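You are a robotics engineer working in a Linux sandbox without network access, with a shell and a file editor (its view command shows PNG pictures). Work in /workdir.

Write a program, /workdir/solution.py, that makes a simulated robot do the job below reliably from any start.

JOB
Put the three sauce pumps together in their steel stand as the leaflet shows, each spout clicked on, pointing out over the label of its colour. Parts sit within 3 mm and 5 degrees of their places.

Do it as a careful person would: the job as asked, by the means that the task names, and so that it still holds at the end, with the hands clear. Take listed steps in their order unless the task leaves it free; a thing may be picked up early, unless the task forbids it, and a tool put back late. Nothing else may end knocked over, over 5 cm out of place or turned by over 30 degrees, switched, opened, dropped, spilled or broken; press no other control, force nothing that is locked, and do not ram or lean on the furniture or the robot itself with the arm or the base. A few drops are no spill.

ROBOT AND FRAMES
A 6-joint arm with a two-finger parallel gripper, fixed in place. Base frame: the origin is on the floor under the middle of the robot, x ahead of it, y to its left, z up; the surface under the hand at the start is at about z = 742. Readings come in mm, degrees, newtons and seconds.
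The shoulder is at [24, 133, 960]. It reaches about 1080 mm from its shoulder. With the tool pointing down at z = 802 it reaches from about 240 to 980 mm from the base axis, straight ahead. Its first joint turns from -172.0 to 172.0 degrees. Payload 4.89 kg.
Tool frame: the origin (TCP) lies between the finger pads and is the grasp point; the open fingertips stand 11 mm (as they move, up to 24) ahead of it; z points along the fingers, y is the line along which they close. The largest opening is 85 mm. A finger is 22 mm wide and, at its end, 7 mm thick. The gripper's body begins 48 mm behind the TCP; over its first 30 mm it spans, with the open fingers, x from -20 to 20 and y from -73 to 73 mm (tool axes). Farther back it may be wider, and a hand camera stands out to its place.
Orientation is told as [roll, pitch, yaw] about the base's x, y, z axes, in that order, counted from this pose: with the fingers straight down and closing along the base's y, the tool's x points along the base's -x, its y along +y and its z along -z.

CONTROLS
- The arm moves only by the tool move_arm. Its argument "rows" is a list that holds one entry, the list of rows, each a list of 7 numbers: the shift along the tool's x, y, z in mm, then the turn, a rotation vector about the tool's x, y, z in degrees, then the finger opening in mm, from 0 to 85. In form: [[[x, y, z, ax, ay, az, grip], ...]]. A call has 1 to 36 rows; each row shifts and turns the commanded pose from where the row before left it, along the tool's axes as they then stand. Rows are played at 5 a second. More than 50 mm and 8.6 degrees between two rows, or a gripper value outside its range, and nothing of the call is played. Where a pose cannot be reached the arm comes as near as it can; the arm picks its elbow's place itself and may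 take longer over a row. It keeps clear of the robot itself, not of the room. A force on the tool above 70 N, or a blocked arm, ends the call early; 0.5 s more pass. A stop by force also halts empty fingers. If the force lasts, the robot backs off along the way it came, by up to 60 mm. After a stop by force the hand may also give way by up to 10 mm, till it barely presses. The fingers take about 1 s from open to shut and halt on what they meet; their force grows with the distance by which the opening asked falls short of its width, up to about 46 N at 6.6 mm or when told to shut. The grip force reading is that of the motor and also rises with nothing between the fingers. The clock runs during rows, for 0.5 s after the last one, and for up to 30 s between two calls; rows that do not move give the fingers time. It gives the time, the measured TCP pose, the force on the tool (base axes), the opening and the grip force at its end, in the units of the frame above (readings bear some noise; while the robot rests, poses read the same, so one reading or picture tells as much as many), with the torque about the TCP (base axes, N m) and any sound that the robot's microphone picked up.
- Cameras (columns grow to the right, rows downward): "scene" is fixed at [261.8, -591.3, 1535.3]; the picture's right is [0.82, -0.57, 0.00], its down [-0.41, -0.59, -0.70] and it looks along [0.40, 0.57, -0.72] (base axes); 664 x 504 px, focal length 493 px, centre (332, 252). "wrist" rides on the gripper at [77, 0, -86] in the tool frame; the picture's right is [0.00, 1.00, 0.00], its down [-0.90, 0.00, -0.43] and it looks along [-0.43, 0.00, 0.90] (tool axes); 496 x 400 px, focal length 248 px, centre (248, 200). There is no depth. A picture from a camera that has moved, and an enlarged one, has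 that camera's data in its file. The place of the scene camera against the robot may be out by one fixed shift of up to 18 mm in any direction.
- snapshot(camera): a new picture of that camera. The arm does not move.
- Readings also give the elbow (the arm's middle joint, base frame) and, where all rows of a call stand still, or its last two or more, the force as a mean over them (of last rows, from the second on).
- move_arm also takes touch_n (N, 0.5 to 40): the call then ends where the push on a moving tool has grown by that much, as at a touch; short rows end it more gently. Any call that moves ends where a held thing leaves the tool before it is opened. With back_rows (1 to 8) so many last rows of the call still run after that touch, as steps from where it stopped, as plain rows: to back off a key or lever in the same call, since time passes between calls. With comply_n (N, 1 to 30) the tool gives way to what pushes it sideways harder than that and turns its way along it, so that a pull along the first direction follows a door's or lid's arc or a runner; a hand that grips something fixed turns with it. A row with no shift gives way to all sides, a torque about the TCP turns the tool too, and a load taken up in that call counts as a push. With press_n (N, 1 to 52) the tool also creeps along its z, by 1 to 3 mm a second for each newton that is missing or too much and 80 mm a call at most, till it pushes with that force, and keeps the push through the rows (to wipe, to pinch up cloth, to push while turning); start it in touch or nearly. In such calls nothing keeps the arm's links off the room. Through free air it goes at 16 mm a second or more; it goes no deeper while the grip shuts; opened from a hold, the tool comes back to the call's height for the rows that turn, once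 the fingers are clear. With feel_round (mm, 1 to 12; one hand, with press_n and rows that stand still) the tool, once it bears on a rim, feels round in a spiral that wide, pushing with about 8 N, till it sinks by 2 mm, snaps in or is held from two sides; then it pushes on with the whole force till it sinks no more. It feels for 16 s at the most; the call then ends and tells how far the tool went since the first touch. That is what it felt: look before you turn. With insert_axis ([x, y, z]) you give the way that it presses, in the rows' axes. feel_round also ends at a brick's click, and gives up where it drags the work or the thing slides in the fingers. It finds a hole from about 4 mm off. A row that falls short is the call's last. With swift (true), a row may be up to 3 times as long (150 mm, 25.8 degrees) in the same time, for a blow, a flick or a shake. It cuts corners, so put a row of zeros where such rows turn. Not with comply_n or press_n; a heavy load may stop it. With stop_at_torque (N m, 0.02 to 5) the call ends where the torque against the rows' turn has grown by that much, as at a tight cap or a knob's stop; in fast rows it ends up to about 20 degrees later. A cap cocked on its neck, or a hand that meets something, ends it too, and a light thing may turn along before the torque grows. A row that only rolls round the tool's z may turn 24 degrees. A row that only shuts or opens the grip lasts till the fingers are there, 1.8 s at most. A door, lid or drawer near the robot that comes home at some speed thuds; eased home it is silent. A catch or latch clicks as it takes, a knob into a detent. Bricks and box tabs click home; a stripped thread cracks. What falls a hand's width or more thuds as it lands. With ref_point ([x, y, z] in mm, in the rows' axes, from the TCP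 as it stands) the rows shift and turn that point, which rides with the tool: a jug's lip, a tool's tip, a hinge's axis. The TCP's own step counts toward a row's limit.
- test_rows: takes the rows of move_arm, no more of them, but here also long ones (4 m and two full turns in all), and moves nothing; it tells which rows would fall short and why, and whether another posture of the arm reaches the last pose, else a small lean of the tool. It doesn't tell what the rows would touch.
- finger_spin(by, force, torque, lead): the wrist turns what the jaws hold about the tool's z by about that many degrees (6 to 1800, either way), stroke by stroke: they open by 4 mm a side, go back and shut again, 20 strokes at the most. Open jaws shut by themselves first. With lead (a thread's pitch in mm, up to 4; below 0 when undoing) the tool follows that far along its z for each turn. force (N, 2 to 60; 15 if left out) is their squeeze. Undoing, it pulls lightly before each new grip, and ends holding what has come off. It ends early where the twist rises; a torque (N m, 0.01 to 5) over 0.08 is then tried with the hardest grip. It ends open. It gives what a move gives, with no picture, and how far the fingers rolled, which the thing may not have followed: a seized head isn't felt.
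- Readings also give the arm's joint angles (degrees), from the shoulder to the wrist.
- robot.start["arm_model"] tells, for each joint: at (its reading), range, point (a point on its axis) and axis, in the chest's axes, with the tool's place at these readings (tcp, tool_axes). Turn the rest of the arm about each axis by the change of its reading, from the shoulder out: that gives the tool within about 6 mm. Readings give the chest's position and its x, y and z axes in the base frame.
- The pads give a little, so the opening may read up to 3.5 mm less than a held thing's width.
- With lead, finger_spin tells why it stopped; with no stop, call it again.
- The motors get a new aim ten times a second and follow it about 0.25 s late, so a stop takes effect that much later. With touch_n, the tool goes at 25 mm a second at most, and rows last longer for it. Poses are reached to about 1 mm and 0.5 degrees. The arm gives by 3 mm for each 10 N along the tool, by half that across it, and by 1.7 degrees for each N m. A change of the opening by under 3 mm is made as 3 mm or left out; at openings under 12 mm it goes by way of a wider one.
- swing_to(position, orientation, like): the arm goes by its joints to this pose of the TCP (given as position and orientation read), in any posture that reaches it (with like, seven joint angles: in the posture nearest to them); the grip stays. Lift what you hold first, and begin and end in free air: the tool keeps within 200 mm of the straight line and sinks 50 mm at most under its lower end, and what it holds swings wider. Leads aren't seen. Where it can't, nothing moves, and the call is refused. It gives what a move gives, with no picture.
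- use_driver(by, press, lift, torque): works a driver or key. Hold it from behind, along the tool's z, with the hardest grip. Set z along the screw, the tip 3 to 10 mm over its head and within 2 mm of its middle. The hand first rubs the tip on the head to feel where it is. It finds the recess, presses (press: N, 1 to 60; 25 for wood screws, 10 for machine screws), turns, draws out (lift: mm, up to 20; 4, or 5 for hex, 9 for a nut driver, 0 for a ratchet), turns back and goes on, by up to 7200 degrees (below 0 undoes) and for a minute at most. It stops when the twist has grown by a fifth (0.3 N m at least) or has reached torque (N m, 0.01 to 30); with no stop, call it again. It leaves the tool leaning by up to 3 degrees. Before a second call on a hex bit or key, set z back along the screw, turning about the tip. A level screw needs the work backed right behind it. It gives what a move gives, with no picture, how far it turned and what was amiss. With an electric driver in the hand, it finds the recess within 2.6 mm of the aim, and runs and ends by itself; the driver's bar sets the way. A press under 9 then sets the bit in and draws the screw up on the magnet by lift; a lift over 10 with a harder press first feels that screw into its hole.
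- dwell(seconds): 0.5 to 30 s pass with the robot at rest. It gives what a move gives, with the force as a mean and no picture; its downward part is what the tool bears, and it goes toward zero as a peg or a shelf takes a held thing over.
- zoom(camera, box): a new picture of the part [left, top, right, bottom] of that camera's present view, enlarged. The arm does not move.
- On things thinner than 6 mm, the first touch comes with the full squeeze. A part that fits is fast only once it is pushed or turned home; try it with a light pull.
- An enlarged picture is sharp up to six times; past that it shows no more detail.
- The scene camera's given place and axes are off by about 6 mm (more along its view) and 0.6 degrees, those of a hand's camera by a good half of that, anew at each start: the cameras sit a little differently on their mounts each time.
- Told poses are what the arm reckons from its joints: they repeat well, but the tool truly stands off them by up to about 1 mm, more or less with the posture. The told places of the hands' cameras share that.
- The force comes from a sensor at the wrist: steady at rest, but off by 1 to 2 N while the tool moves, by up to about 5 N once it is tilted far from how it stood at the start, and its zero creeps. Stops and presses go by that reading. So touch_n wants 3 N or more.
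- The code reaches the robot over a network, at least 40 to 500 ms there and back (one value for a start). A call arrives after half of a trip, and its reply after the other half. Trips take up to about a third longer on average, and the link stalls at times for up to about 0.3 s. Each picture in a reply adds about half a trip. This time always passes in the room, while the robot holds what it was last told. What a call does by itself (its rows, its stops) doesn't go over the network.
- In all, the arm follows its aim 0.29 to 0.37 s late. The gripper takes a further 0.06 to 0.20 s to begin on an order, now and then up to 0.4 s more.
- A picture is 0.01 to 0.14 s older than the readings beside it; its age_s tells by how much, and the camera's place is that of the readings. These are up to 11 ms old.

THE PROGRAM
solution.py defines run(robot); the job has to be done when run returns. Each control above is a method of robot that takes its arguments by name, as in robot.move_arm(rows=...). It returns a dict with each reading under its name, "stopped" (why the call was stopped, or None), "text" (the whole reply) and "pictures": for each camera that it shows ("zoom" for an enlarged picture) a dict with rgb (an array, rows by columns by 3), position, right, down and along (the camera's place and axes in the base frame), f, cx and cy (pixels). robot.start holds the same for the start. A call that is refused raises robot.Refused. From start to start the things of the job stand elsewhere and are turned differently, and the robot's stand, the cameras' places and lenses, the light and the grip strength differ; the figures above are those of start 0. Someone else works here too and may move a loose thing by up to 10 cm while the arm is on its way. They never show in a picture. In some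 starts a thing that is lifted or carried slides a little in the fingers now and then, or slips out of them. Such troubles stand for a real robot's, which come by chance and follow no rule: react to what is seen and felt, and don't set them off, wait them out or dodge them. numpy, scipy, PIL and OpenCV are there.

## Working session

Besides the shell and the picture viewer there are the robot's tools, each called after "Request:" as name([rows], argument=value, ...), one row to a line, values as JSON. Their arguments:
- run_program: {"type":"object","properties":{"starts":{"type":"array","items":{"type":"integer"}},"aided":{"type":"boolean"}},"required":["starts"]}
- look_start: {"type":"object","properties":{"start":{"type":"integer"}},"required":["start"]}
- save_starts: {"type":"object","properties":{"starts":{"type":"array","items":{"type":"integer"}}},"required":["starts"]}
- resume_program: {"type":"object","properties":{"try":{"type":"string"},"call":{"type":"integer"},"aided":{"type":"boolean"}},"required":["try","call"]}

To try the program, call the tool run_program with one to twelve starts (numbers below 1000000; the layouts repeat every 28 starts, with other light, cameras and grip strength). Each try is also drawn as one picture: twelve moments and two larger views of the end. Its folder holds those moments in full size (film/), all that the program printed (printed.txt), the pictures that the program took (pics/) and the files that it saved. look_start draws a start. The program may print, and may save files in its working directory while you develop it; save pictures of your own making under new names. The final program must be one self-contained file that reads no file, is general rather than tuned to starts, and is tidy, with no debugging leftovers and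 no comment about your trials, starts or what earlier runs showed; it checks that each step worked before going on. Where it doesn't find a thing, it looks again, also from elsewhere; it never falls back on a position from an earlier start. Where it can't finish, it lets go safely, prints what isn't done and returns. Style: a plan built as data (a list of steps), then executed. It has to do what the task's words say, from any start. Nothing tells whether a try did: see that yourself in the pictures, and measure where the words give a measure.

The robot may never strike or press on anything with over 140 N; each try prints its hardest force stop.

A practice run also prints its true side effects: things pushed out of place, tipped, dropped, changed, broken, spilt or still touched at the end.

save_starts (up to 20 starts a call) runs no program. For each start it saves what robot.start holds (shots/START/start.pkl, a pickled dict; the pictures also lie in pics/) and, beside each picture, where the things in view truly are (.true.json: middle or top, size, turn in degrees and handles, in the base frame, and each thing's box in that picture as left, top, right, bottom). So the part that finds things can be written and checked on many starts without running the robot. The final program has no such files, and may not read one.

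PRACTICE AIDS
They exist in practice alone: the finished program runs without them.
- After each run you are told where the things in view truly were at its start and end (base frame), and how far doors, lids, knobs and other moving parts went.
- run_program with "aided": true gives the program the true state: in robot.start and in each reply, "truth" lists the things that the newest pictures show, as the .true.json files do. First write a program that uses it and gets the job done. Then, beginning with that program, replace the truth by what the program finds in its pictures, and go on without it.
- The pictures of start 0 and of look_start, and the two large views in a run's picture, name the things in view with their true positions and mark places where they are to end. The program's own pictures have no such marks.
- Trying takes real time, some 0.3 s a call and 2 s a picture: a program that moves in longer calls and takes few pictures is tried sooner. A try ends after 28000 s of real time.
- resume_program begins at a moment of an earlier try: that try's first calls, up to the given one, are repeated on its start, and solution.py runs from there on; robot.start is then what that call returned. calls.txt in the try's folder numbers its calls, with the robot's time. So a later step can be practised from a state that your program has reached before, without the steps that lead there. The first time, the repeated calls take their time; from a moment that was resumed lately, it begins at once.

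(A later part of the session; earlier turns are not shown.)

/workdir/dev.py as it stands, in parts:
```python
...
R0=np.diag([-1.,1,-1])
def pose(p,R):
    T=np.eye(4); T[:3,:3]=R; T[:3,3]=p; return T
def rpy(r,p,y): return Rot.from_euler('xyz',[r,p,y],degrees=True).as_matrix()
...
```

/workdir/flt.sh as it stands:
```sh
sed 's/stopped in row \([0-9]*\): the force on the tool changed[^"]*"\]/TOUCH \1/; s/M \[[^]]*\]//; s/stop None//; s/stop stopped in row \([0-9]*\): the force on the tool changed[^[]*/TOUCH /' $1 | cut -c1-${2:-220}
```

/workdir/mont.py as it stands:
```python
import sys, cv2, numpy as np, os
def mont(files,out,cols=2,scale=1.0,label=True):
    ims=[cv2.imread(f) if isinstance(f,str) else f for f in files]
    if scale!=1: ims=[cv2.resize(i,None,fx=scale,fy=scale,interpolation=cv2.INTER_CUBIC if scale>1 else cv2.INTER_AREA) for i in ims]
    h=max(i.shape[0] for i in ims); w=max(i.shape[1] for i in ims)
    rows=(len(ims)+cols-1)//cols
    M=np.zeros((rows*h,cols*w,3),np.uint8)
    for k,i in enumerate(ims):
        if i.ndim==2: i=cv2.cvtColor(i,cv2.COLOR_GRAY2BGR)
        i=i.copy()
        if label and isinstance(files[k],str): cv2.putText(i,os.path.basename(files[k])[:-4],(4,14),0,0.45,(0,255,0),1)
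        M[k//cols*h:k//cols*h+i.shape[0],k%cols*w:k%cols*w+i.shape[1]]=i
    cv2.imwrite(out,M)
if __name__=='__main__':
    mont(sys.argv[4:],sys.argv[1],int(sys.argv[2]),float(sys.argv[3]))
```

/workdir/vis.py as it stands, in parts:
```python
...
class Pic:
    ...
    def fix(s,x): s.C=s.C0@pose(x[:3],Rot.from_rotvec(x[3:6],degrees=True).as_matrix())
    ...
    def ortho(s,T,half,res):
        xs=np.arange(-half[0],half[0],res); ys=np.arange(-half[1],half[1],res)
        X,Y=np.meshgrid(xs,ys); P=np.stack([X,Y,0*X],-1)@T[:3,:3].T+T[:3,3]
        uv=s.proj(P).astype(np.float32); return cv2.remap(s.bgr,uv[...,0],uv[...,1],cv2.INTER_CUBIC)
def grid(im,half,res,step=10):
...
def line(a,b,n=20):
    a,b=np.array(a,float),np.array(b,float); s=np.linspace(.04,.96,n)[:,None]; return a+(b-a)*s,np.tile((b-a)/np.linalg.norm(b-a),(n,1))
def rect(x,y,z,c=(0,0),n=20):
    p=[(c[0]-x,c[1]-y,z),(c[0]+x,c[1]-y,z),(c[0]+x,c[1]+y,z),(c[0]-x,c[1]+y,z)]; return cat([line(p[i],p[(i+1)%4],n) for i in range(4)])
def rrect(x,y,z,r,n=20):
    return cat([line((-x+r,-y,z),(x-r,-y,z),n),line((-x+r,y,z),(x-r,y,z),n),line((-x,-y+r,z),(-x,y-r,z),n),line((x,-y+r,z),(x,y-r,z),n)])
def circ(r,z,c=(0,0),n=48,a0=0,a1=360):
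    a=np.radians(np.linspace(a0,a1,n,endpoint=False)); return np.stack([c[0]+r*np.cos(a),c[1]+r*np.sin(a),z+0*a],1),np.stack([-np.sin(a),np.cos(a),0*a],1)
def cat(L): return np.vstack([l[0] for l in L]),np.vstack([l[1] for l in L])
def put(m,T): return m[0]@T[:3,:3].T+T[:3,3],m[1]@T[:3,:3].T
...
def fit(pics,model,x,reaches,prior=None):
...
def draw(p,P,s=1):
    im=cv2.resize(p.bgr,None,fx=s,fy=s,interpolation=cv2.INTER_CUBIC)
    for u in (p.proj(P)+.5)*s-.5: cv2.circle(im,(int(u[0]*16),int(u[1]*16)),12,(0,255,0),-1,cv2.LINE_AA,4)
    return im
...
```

Request:
run_program(starts=[0], aided=true)

```text
start 0: the program ran to its end; ended at 211 s after 134 calls; force stops 0; side effects: none; picture: runs/009_start0/film.png
truly, at the start (base frame, mm): sauce pump stand middle [559.0, 18.0, 766.0], turned -86.0 degrees; sauce pot middle [713.0, 74.0, 786.0], turned 150.0 degrees; pump lid middle [545.0, 210.0, 755.0], turned -92.0 degrees; pump barrel middle [856.0, -281.0, 794.0], turned 102.0 degrees; pump plunger middle [613.0, -276.0, 798.0], turned -90.0 degrees; sauce pot middle [689.0, 261.0, 786.0], turned 132.0 degrees; pump lid middle [461.0, 306.0, 755.0], turned -85.0 degrees; pump barrel middle [741.0, -48.0, 796.0], turned 132.0 degrees; pump plunger middle [675.0, -276.0, 798.0], turned -90.0 degrees; sauce pot middle [694.0, 452.0, 786.0], turned -100.0 degrees; pump lid middle [521.0, 464.0, 755.0], turned -18.0 degrees; pump barrel middle [816.0, -362.0, 794.0], turned -49.0 degrees; pump plunger middle [737.0, -276.0, 798.0], turned -90.0 degrees; red spout middle [428.0, -130.0, 754.0], turned -146.0 degrees; yellow spout middle [381.0, -271.0, 754.0], turned -104.0 degrees; brown spout middle [402.0, 32.0, 754.0], turned -121.0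 degrees
truly, at the end (base frame, mm): sauce pump stand middle [559.0, 18.0, 766.0], turned -86.0 degrees; sauce pot middle [713.0, 74.0, 786.0], turned 150.0 degrees; pump lid middle [545.0, 210.0, 755.0], turned -92.0 degrees; pump barrel middle [856.0, -281.0, 794.0], turned 102.0 degrees; pump plunger middle [535.0, 16.0, 866.0], turned 4.0 degrees; sauce pot middle [558.0, 18.0, 794.0], turned 94.0 degrees; pump lid middle [558.0, 18.0, 846.0], turned -86.0 degrees; pump barrel middle [535.0, 16.0, 819.0], turned 138.0 degrees; pump plunger middle [675.0, -276.0, 798.0], turned -90.0 degrees; sauce pot middle [694.0, 452.0, 786.0], turned -100.0 degrees; pump lid middle [521.0, 464.0, 755.0], turned -18.0 degrees; pump barrel middle [816.0, -362.0, 794.0], turned -49.0 degrees; pump plunger middle [737.0, -276.0, 798.0], turned -90.0 degrees; red spout middle [428.0, -130.0, 754.0], turned -146.0 degrees; yellow spout middle [381.0, -271.0, 754.0], turned -104.0 degrees; brown spout middle [512.0, 14.0, 922.0], turned -86.0 degrees
n force: [0.58, 0.62, 28.64]']
   push 195.0 [535.9, 15.9, 925.9] [-0.1, -0.3, 4.0] F [0.1, -1.1, 29.2] M [-0.01, 0.06, 0.01] op 32.1 46.0 stop None ['mean force: [-0.04, -1.05, 29.41]']
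   push 196.4 [535.6, 15.9, 924.5] [-0.1, -0.3, 4.0] F [1.9, -0.3, 29.2] M [0.06, 0.08, -0.01] op 31.6 45.9 stop None ['mean force: [1.74, -0.3, 29.07]']
   push 197.8 [535.3, 15.7, 923.4] [-0.1, -0.3, 4.0] F [2.1, 0.1, 28.8] M [0.02, 0.09, 0.0] op 31.6 45.6 stop None ['mean force: [2.29, 0.07, 28.83]']
   push 199.1 [535.4, 15.7, 921.7] [-0.1, -0.3, 4.0] F [1.2, 0.1, 28.7] M [0.02, 0.04, 0.01] op 31.6 45.9 stop None ['mean force: [1.33, 0.21, 28.67]']
   push 200.5 [535.4, 15.7, 920.2] [-0.1, -0.3, 4.0] F [1.2, 0.6, 28.6] M [-0.02, 0.06, -0.01] op 31.6 45.7 stop None ['mean force: [-0.04, 0.32, 28.52]']
   push 201.9 [535.5, 15.5, 918.2] [-0.1, -0.3, 4.0] F [0.8, 0.4, 28.9] M [0.02, 0.03, 0.01] op 31.6 45.7 stop None ['mean force: [0.2, 0.32, 28.73]']
   push 203.3 [535.6, 16.1, 917.0] [-0.1, -0.3, 4.0] F [-0.5, -1.0, 29.3] M [-0.02, 0.02, -0.01] op 31.6 46.5 stop None ['mean force: [-0.43, -0.86, 29.05]']
   push 204.7 [536.0, 15.5, 915.7] [0.0, -0.3, 4.0] F [-0.6, 1.2, 29.3] M [0.02, 0.09, -0.02] op 31.6 46.4 stop None ['mean force: [-0.68, 0.9, 29.32]']
   push 206.1 [535.9, 15.7, 914.6] [-0.1, -0.3, 4.0] F [1.0, -0.1, 30.4] M [0.03, 0.05, 0.0] op 31.6 45.6 stop None ['mean force: [0.59, -0.37, 30.14]']
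open 208.3 [535.9, 15.8, 914.9] [-0.1, -0.3, 4.0] F [0.0, -0.4, 0.6] M [0.05, -0.01, -0.01] op 50.0 0.0 stop None ['mean force: [0.18, -0.39, 0.71]']
[('sauce pump stand', [559.0, 18.0, 766.0], [741.0, 791.0], 0), ('sauce pot', [713.0, 74.0, 786.0], [741.0, 831.0], 0), ('pump lid', [545.0, 210.0, 755.0], [741.0, 768.0], 0), ('pump barrel', [856.0, -281.0, 794.0], [740.0, 849.0], 0), ('pump plunger', [535.0, 16.0, 866.0], [813.0, 920.0], 0), ('sauce pot', [558.0, 18.0, 794.0], [749.0, 839.0], 0), ('pump lid', [558.0, 18.0, 846.0], [832.0, 859.0], 0), ('pump barrel', [535.0, 16.0, 819.0], [764.0, 873.0], 0), ('pump plunger', [675.0, -276.0, 798.0], [745.0, 851.0], 0), ('sauce pot', [694.0, 452.0, 786.0], [740.0, 833.0], 2), ('pump lid', [521.0, 464.0, 755.0], [740.0, 769.0], 1), ('pump barrel', [816.0, -362.0, 794.0], [740.0, 849.0], 0), ('pump plunger', [737.0, -276.0, 798.0], [745.0, 851.0], 0), ('red spout', [428.0, -130.0, 754.0], [738.0, 770.0], 3), ('yellow spout', [381.0, -271.0, 754.0], [740.0, 768.0], 0), ('brown spout', [512.0, 14.0, 922.0], [908.0, 936.0], 0)]
```

```bash
cd /workdir; sh flt.sh runs/009_start0/printed.txt 200 | grep -v "^carried\|^open\|^grip" | head -24; F=(runs/009_start0/pics/*_zoom.png); python3 - <<'EOF'
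from vis import *
from mont import mont
F=sorted(glob.glob('runs/009_start0/pics/*_zoom.png'))
import re
L=[l for l in open('runs/009_start0/printed.txt') if l.startswith('shown')]
o=[]
for f,l,side in zip(F,L,(0,0,0,1)):
    p=Pic(f); v=[eval(x) for x in re.findall(r'\[[^\]]*\]',l)[:2]]
    T=pose(v[0],rpy(*v[1])@R0)
    R=T[:3,:3]; A=np.array([R[:,1],R[:,2],R[:,0]]).T if not side else np.array([R[:,0],R[:,2],-R[:,1]]).T
    im=p.ortho(pose(T[:3,3]-R[:,2]*100,A),(140,140),.36); im=np.clip((im/255.)**.6*255,0,255).astype(np.uint8)
    o.append(grid(im,(140,140),.36,20))
mont([o[0],o[2],o[3]],'tmp/a.png',3)
mont(sorted(glob.glob('runs/009_start0/pics/*_wrist.png'))[1:]+[F[4]],'tmp/b.png',3)
EOF
```

```text
shown 4.1 [469.4, -230.3, 1044.4] [-0.1, 45.9, 55.3] F [-0.4, 0.6, -0.3]  op 85.3 0.1  ['mean force: [-0.18, 0.46, -0.21]']
shown 7.0 [470.3, -231.4, 1044.7] [-0.1, 45.9, 55.3] F [-0.5, 0.6, -0.5]  op 50.5 0.1  ['mean force: [-0.39, 0.4, -0.37]']
shown 9.9 [470.3, -231.4, 1044.7] [-0.1, 45.9, 55.3] F [-0.4, 0.2, -0.2]  op 26.5 0.1  ['mean force: [-0.35, 0.39, -0.41]']
shown 14.6 [468.7, -230.2, 1043.9] [-45.7, 0.3, -34.2] F [0.2, 0.0, -0.7]  op 50.5 0.0  ['mean force: [0.02, 0.27, -0.49]']
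[{'name': 'sauce pot', 'centre': [713.0, 74.0, 786.0], 'size': [58.0, 110.0, 90.0], 'yaw': 150.0, 'tilt': 0, 'foot_top_z': [741.0, 831.0]}, {'name': 'sauce pot', 'centre': [689.0, 261.0, 786.0], 'size
[]
set 841.0 73.4 [558.7, 17.8, 841.4] [0.2, 0.1, 3.8] F [-0.2, -0.2, 1.5]  op 57.5 18.0 TOUCH ["TOUCH 17
set 870.0 96.0 [533.4, 16.3, 870.6] [0.1, -0.1, 3.9] F [0.4, -0.1, 0.7]  op 38.1 26.4 TOUCH ["TOUCH 6
set 885.0 122.1 [534.8, 16.2, 884.8] [0.0, -0.1, 3.8] F [2.5, 0.8, 0.7]  op 34.8 26.1 TOUCH ["TOUCH 28
set 901.0 149.3 [534.5, 15.8, 901.0] [0.0, -0.2, 4.1] F [-3.1, 0.4, 30.1]  op 25.9 45.9  []
set 937.0 172.7 [534.7, 15.7, 938.1] [-0.3, 0.1, 4.0] F [0.3, 0.1, 1.6]  op 32.1 45.7 TOUCH ["TOUCH 7
   push 174.1 [534.2, 16.2, 938.1] [-0.4, 0.0, 4.0] F [0.9, -0.6, 3.4]  op 32.1 45.9  ['mean force: [1.04, -0.66, 3.11]']
   push 175.5 [534.3, 16.1, 938.0] [-0.4, 0.0, 4.0] F [-0.2, -0.1, 7.9]  op 32.1 46.1  ['mean force: [-0.34, -0.34, 7.9]']
   push 176.8 [534.6, 16.1, 937.9] [-0.4, 0.0, 4.0] F [-0.6, -0.3, 10.5]  op 32.1 46.0  ['mean force: [-0.82, -0.11, 10.6]']
   push 178.2 [535.1, 16.0, 937.8] [-0.2, 0.1, 4.0] F [-0.8, -0.1, 15.3]  op 32.1 46.1  ['mean force: [-0.9, -0.26, 15.18]']
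   push 179.6 [535.2, 16.1, 937.7] [-0.2, 0.1, 4.0] F [-0.4, -0.6, 17.8]  op 32.1 45.8  ['mean force: [-0.33, -0.57, 17.64]']
   push 181.0 [535.2, 16.1, 937.6] [-0.2, 0.0, 4.0] F [-1.1, -0.4, 22.6]  op 32.1 45.6  ['mean force: [-0.55, -0.04, 21.51]']
   push 182.4 [535.4, 15.8, 937.5] [-0.2, -0.1, 4.0] F [-0.3, 0.9, 24.4]  op 32.1 45.9  ['mean force: [-0.36, 0.69, 24.44]']
   push 183.8 [535.2, 15.7, 936.7] [-0.2, 0.0, 4.0] F [-1.9, -0.1, 25.8]  op 32.1 46.0  ['mean force: [-2.16, -0.3, 25.57]', 'heard: snap']
   push 185.2 [535.4, 15.7, 936.4] [-0.2, -0.1, 4.0] F [-2.0, -0.6, 29.2]  op 32.1 45.6  ['mean force: [-2.3, -0.47, 29.36]']
   push 186.5 [535.8, 15.9, 934.9] [-0.2, -0.1, 4.0] F [-1.9, -0.5, 29.3]  op 32.1 46.3  ['mean force: [-2.14, -0.43, 29.31]']
   push 187.9 [535.9, 15.5, 933.7] [-0.1, -0.1, 4.0] F [-0.6, 1.1, 29.3]  op 32.1 45.5  ['mean force: [-0.62, 1.18, 29.21]']
   push 189.3 [535.6, 15.8, 932.0] [-0.1, -0.3, 4.0] F [0.8, -0.2, 28.7]  op 32.1 46.3  ['mean force: [0.34, -0.42, 29.01]']
   push 190.7 [535.8, 16.1, 931.0] [-0.1, -0.3, 4.0] F [-0.6, -0.8, 29.2]  op 32.1 45.7  ['mean force: [-0.45, -1.01, 29.05]']
```

View /workdir/tmp/a.png

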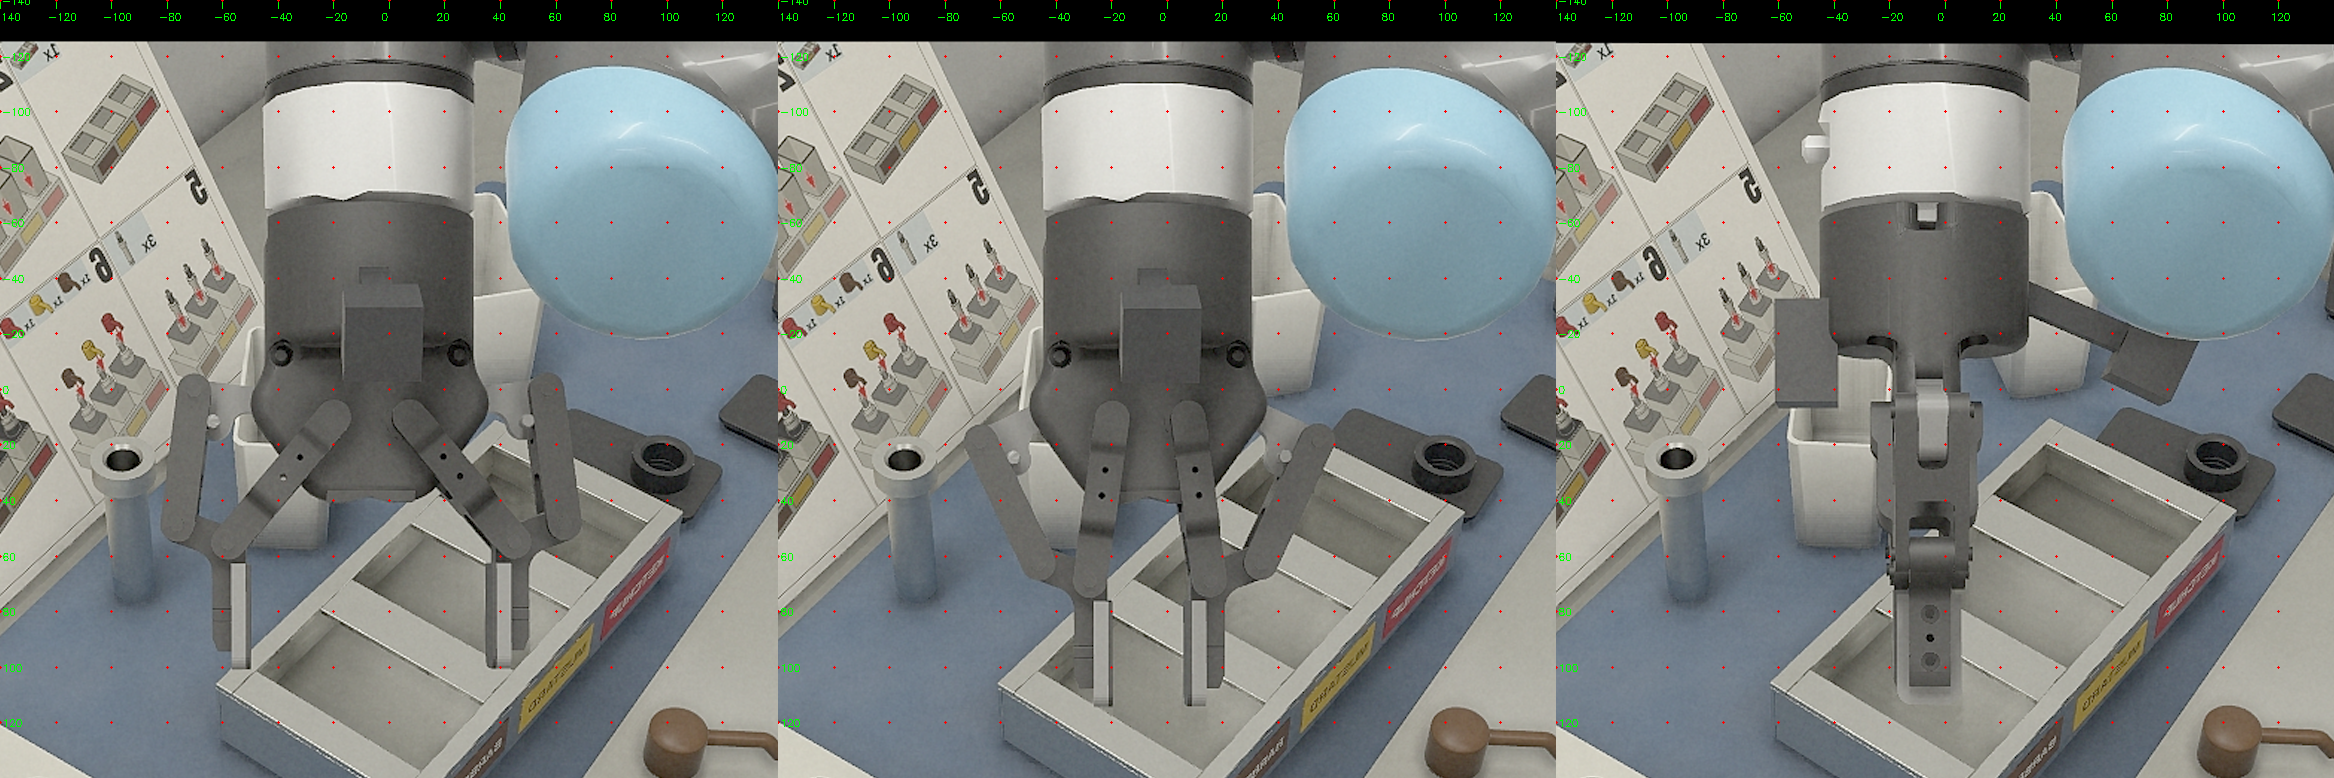

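View /workdir/tmp/b.png

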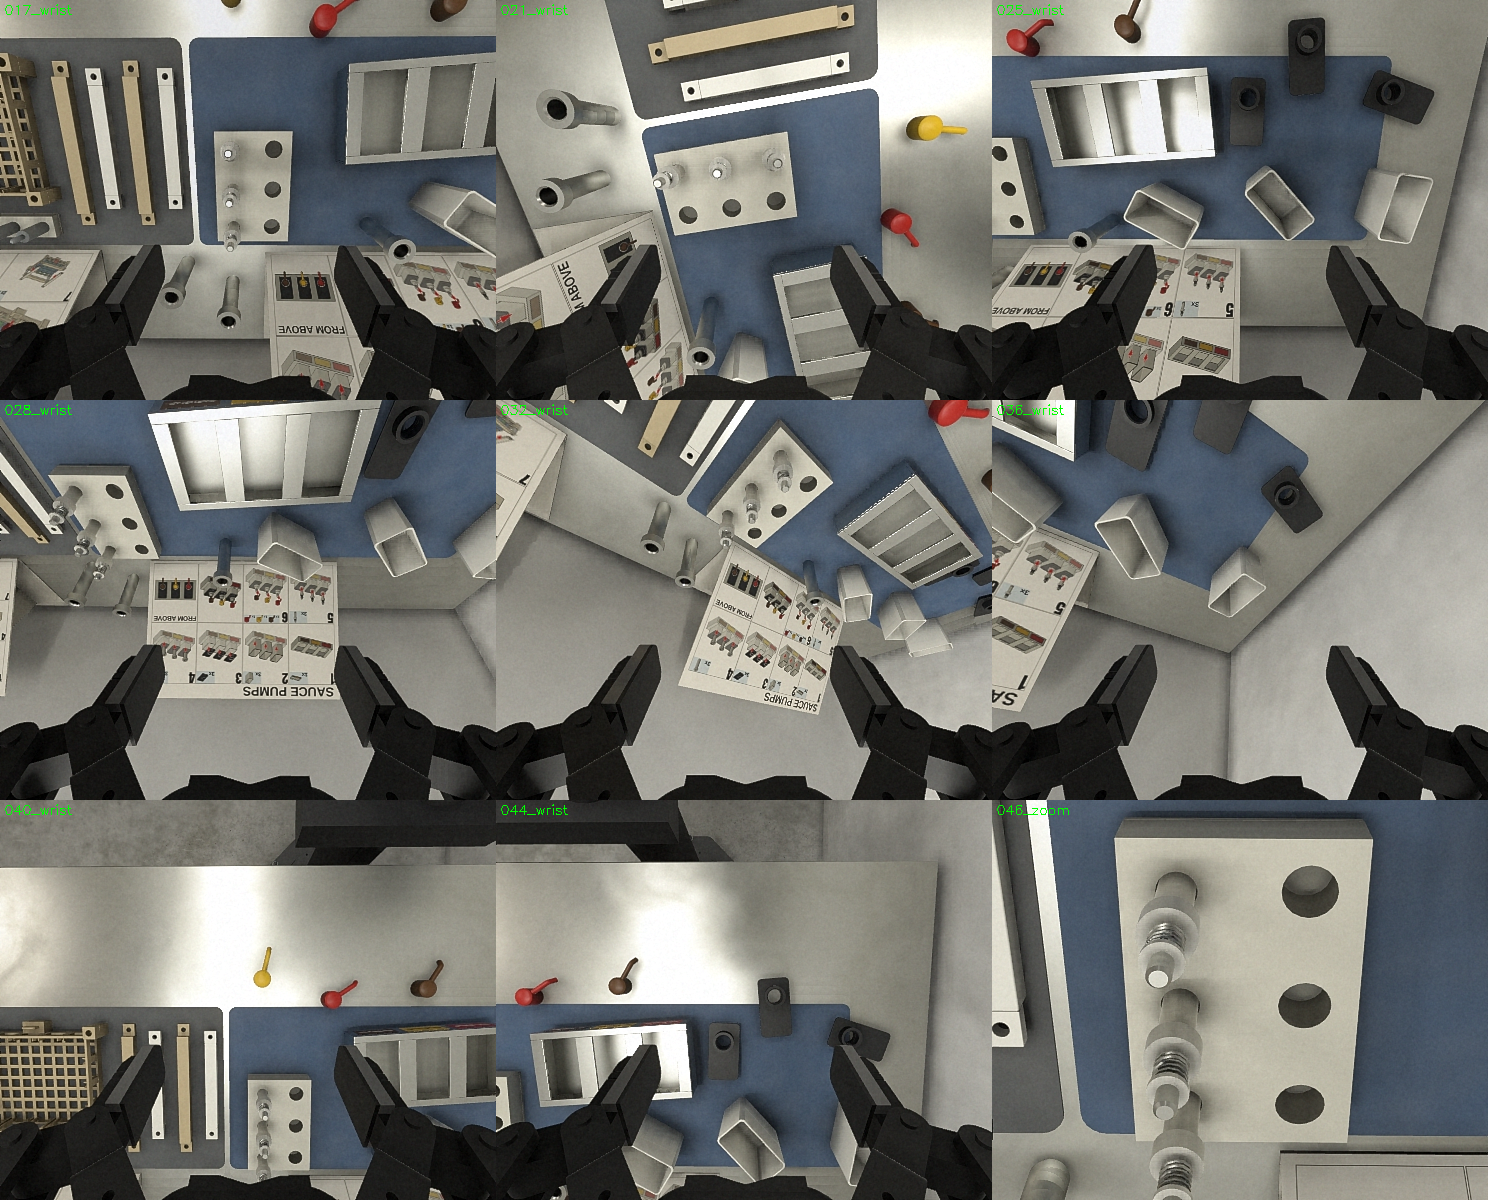

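```bash
cd /workdir; cat > t3.py <<'EOF'
from vis import *
from mont import mont
cam=np.array([ -0.86,-0.75,-2.62,0.38,-0.11,-0.33])
W=[Pic(f) for f in sorted(glob.glob('runs/009_start0/pics/*_wrist.png'))[1:]]; Z=Pic('runs/009_start0/pics/046_zoom.png')
for p in W+[Z]: p.fix(cam)
def ray(p,u,v): d=p.C[:3,:3]@[(u-p.cx)/p.f,(v-p.cy)/p.f,1]; return d/np.linalg.norm(d)
def onz(p,u,v,z): d=ray(p,u,v); return p.C[:3,3]+d*(z-p.C[2,3])/d[2]
def tri(*o):
    A=0;b=0
    for p,u,v in o:
        d=ray(p,u,v); M=np.eye(3)-np.outer(d,d); A=A+M; b=b+M@p.C[:3,3]
    return np.linalg.solve(A,b)
print('mat',onz(W[0],189,38,741),onz(W[0],200,245,741),onz(W[2],1393-992,57,741),onz(W[2],1365-992,239,741))
print('leaf foot',onz(W[3],150,562-400,741),onz(W[3],339,562-400,741),'top',tri((W[3],146,298),(W[4],679-496,285)),tri((W[3],339,299),(W[4],818-496,313)))
print('table corner',onz(W[5],1229-992,252,740),onz(W[7],939-496,62,740), 'other leaflet',onz(W[0],103,251,741), 'kit', onz(W[0],184,68,750),onz(W[0],182,208,750))
TT=lambda y:pose(y[:3],rpy(0,0,y[3]))
y=fit(W[:3]+W[6:],lambda y,p:put(rrect(y[4],y[5],0,15,40),TT(y)),[*(onz(W[0],189,38,741)+onz(W[2],1365-992,239,741))/2,0,148,388],[8,5,3,2]); print('mat',y)
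def leaf(y):
    a=np.array([0,-y[4],0]);b=np.array([0,y[4],0]);u=np.array([y[5],0,y[6]])
    return cat([line(a,b),line(a,a+u),line(b,b+u),line(a+u,b+u)])
c=(onz(W[3],150,162,741)+onz(W[3],339,162,741))/2; t=tri((W[3],146,298),(W[4],679-496,285))
y=fit([W[3],W[4]],lambda y,p:put(leaf(y),TT(y)),[*c,0,205,t[0]-c[0],t[2]-741],[4,3,2]); print('leaf',y)
def dr(y): return cat([rect(y[4],y[5],0)]+[circ(y[6],0,(y[7],k*62),n=24) for k in(-1,0,1)])
y=fit([W[0],W[1],Z],lambda y,p:put(dr(y),TT(y)),[675,-245,771,-90,60,95,14,-31],[12,8,4,3,2]); print('drainer',y)
mont([draw(p,put(dr(y),TT(y))[0]) for p in (W[0],W[1],Z)],'tmp/a.png',3)
EOF
python3 t3.py; grep -o "{'name': 'pump drainer[^}]*}" runs/00[89]*/printed.txt | head -2
```

```text
mat [ 455.37 -339.28  741.  ] [ 784.55 -340.42  741.  ] [456.37 450.13 741.  ] [782.43 447.5  741.  ]
leaf foot [ 804.21 -226.99  741.  ] [798.93 205.11 741.  ] top [ 947.68 -219.5  1003.96] [ 944.68  195.8  1002.16]
table corner [986.71 594.96 740.  ] [196.63 600.83 740.  ] other leaflet [ 796.86 -518.42  741.  ] kit [ 496.94 -347.16  750.  ] [ 711.78 -365.46  750.  ]
med 0.261 inl 0.88 437
mat [619.74  48.79 742.12  -0.03 164.64 389.09]
med 0.153 inl 0.91 138
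leaf [794.85 -12.31 745.41   0.07 210.15 151.81 259.12]
med 0.139 inl 0.9 434
drainer [ 674.95 -245.65  771.57  -89.95   58.12   97.43   13.06  -31.02]
```

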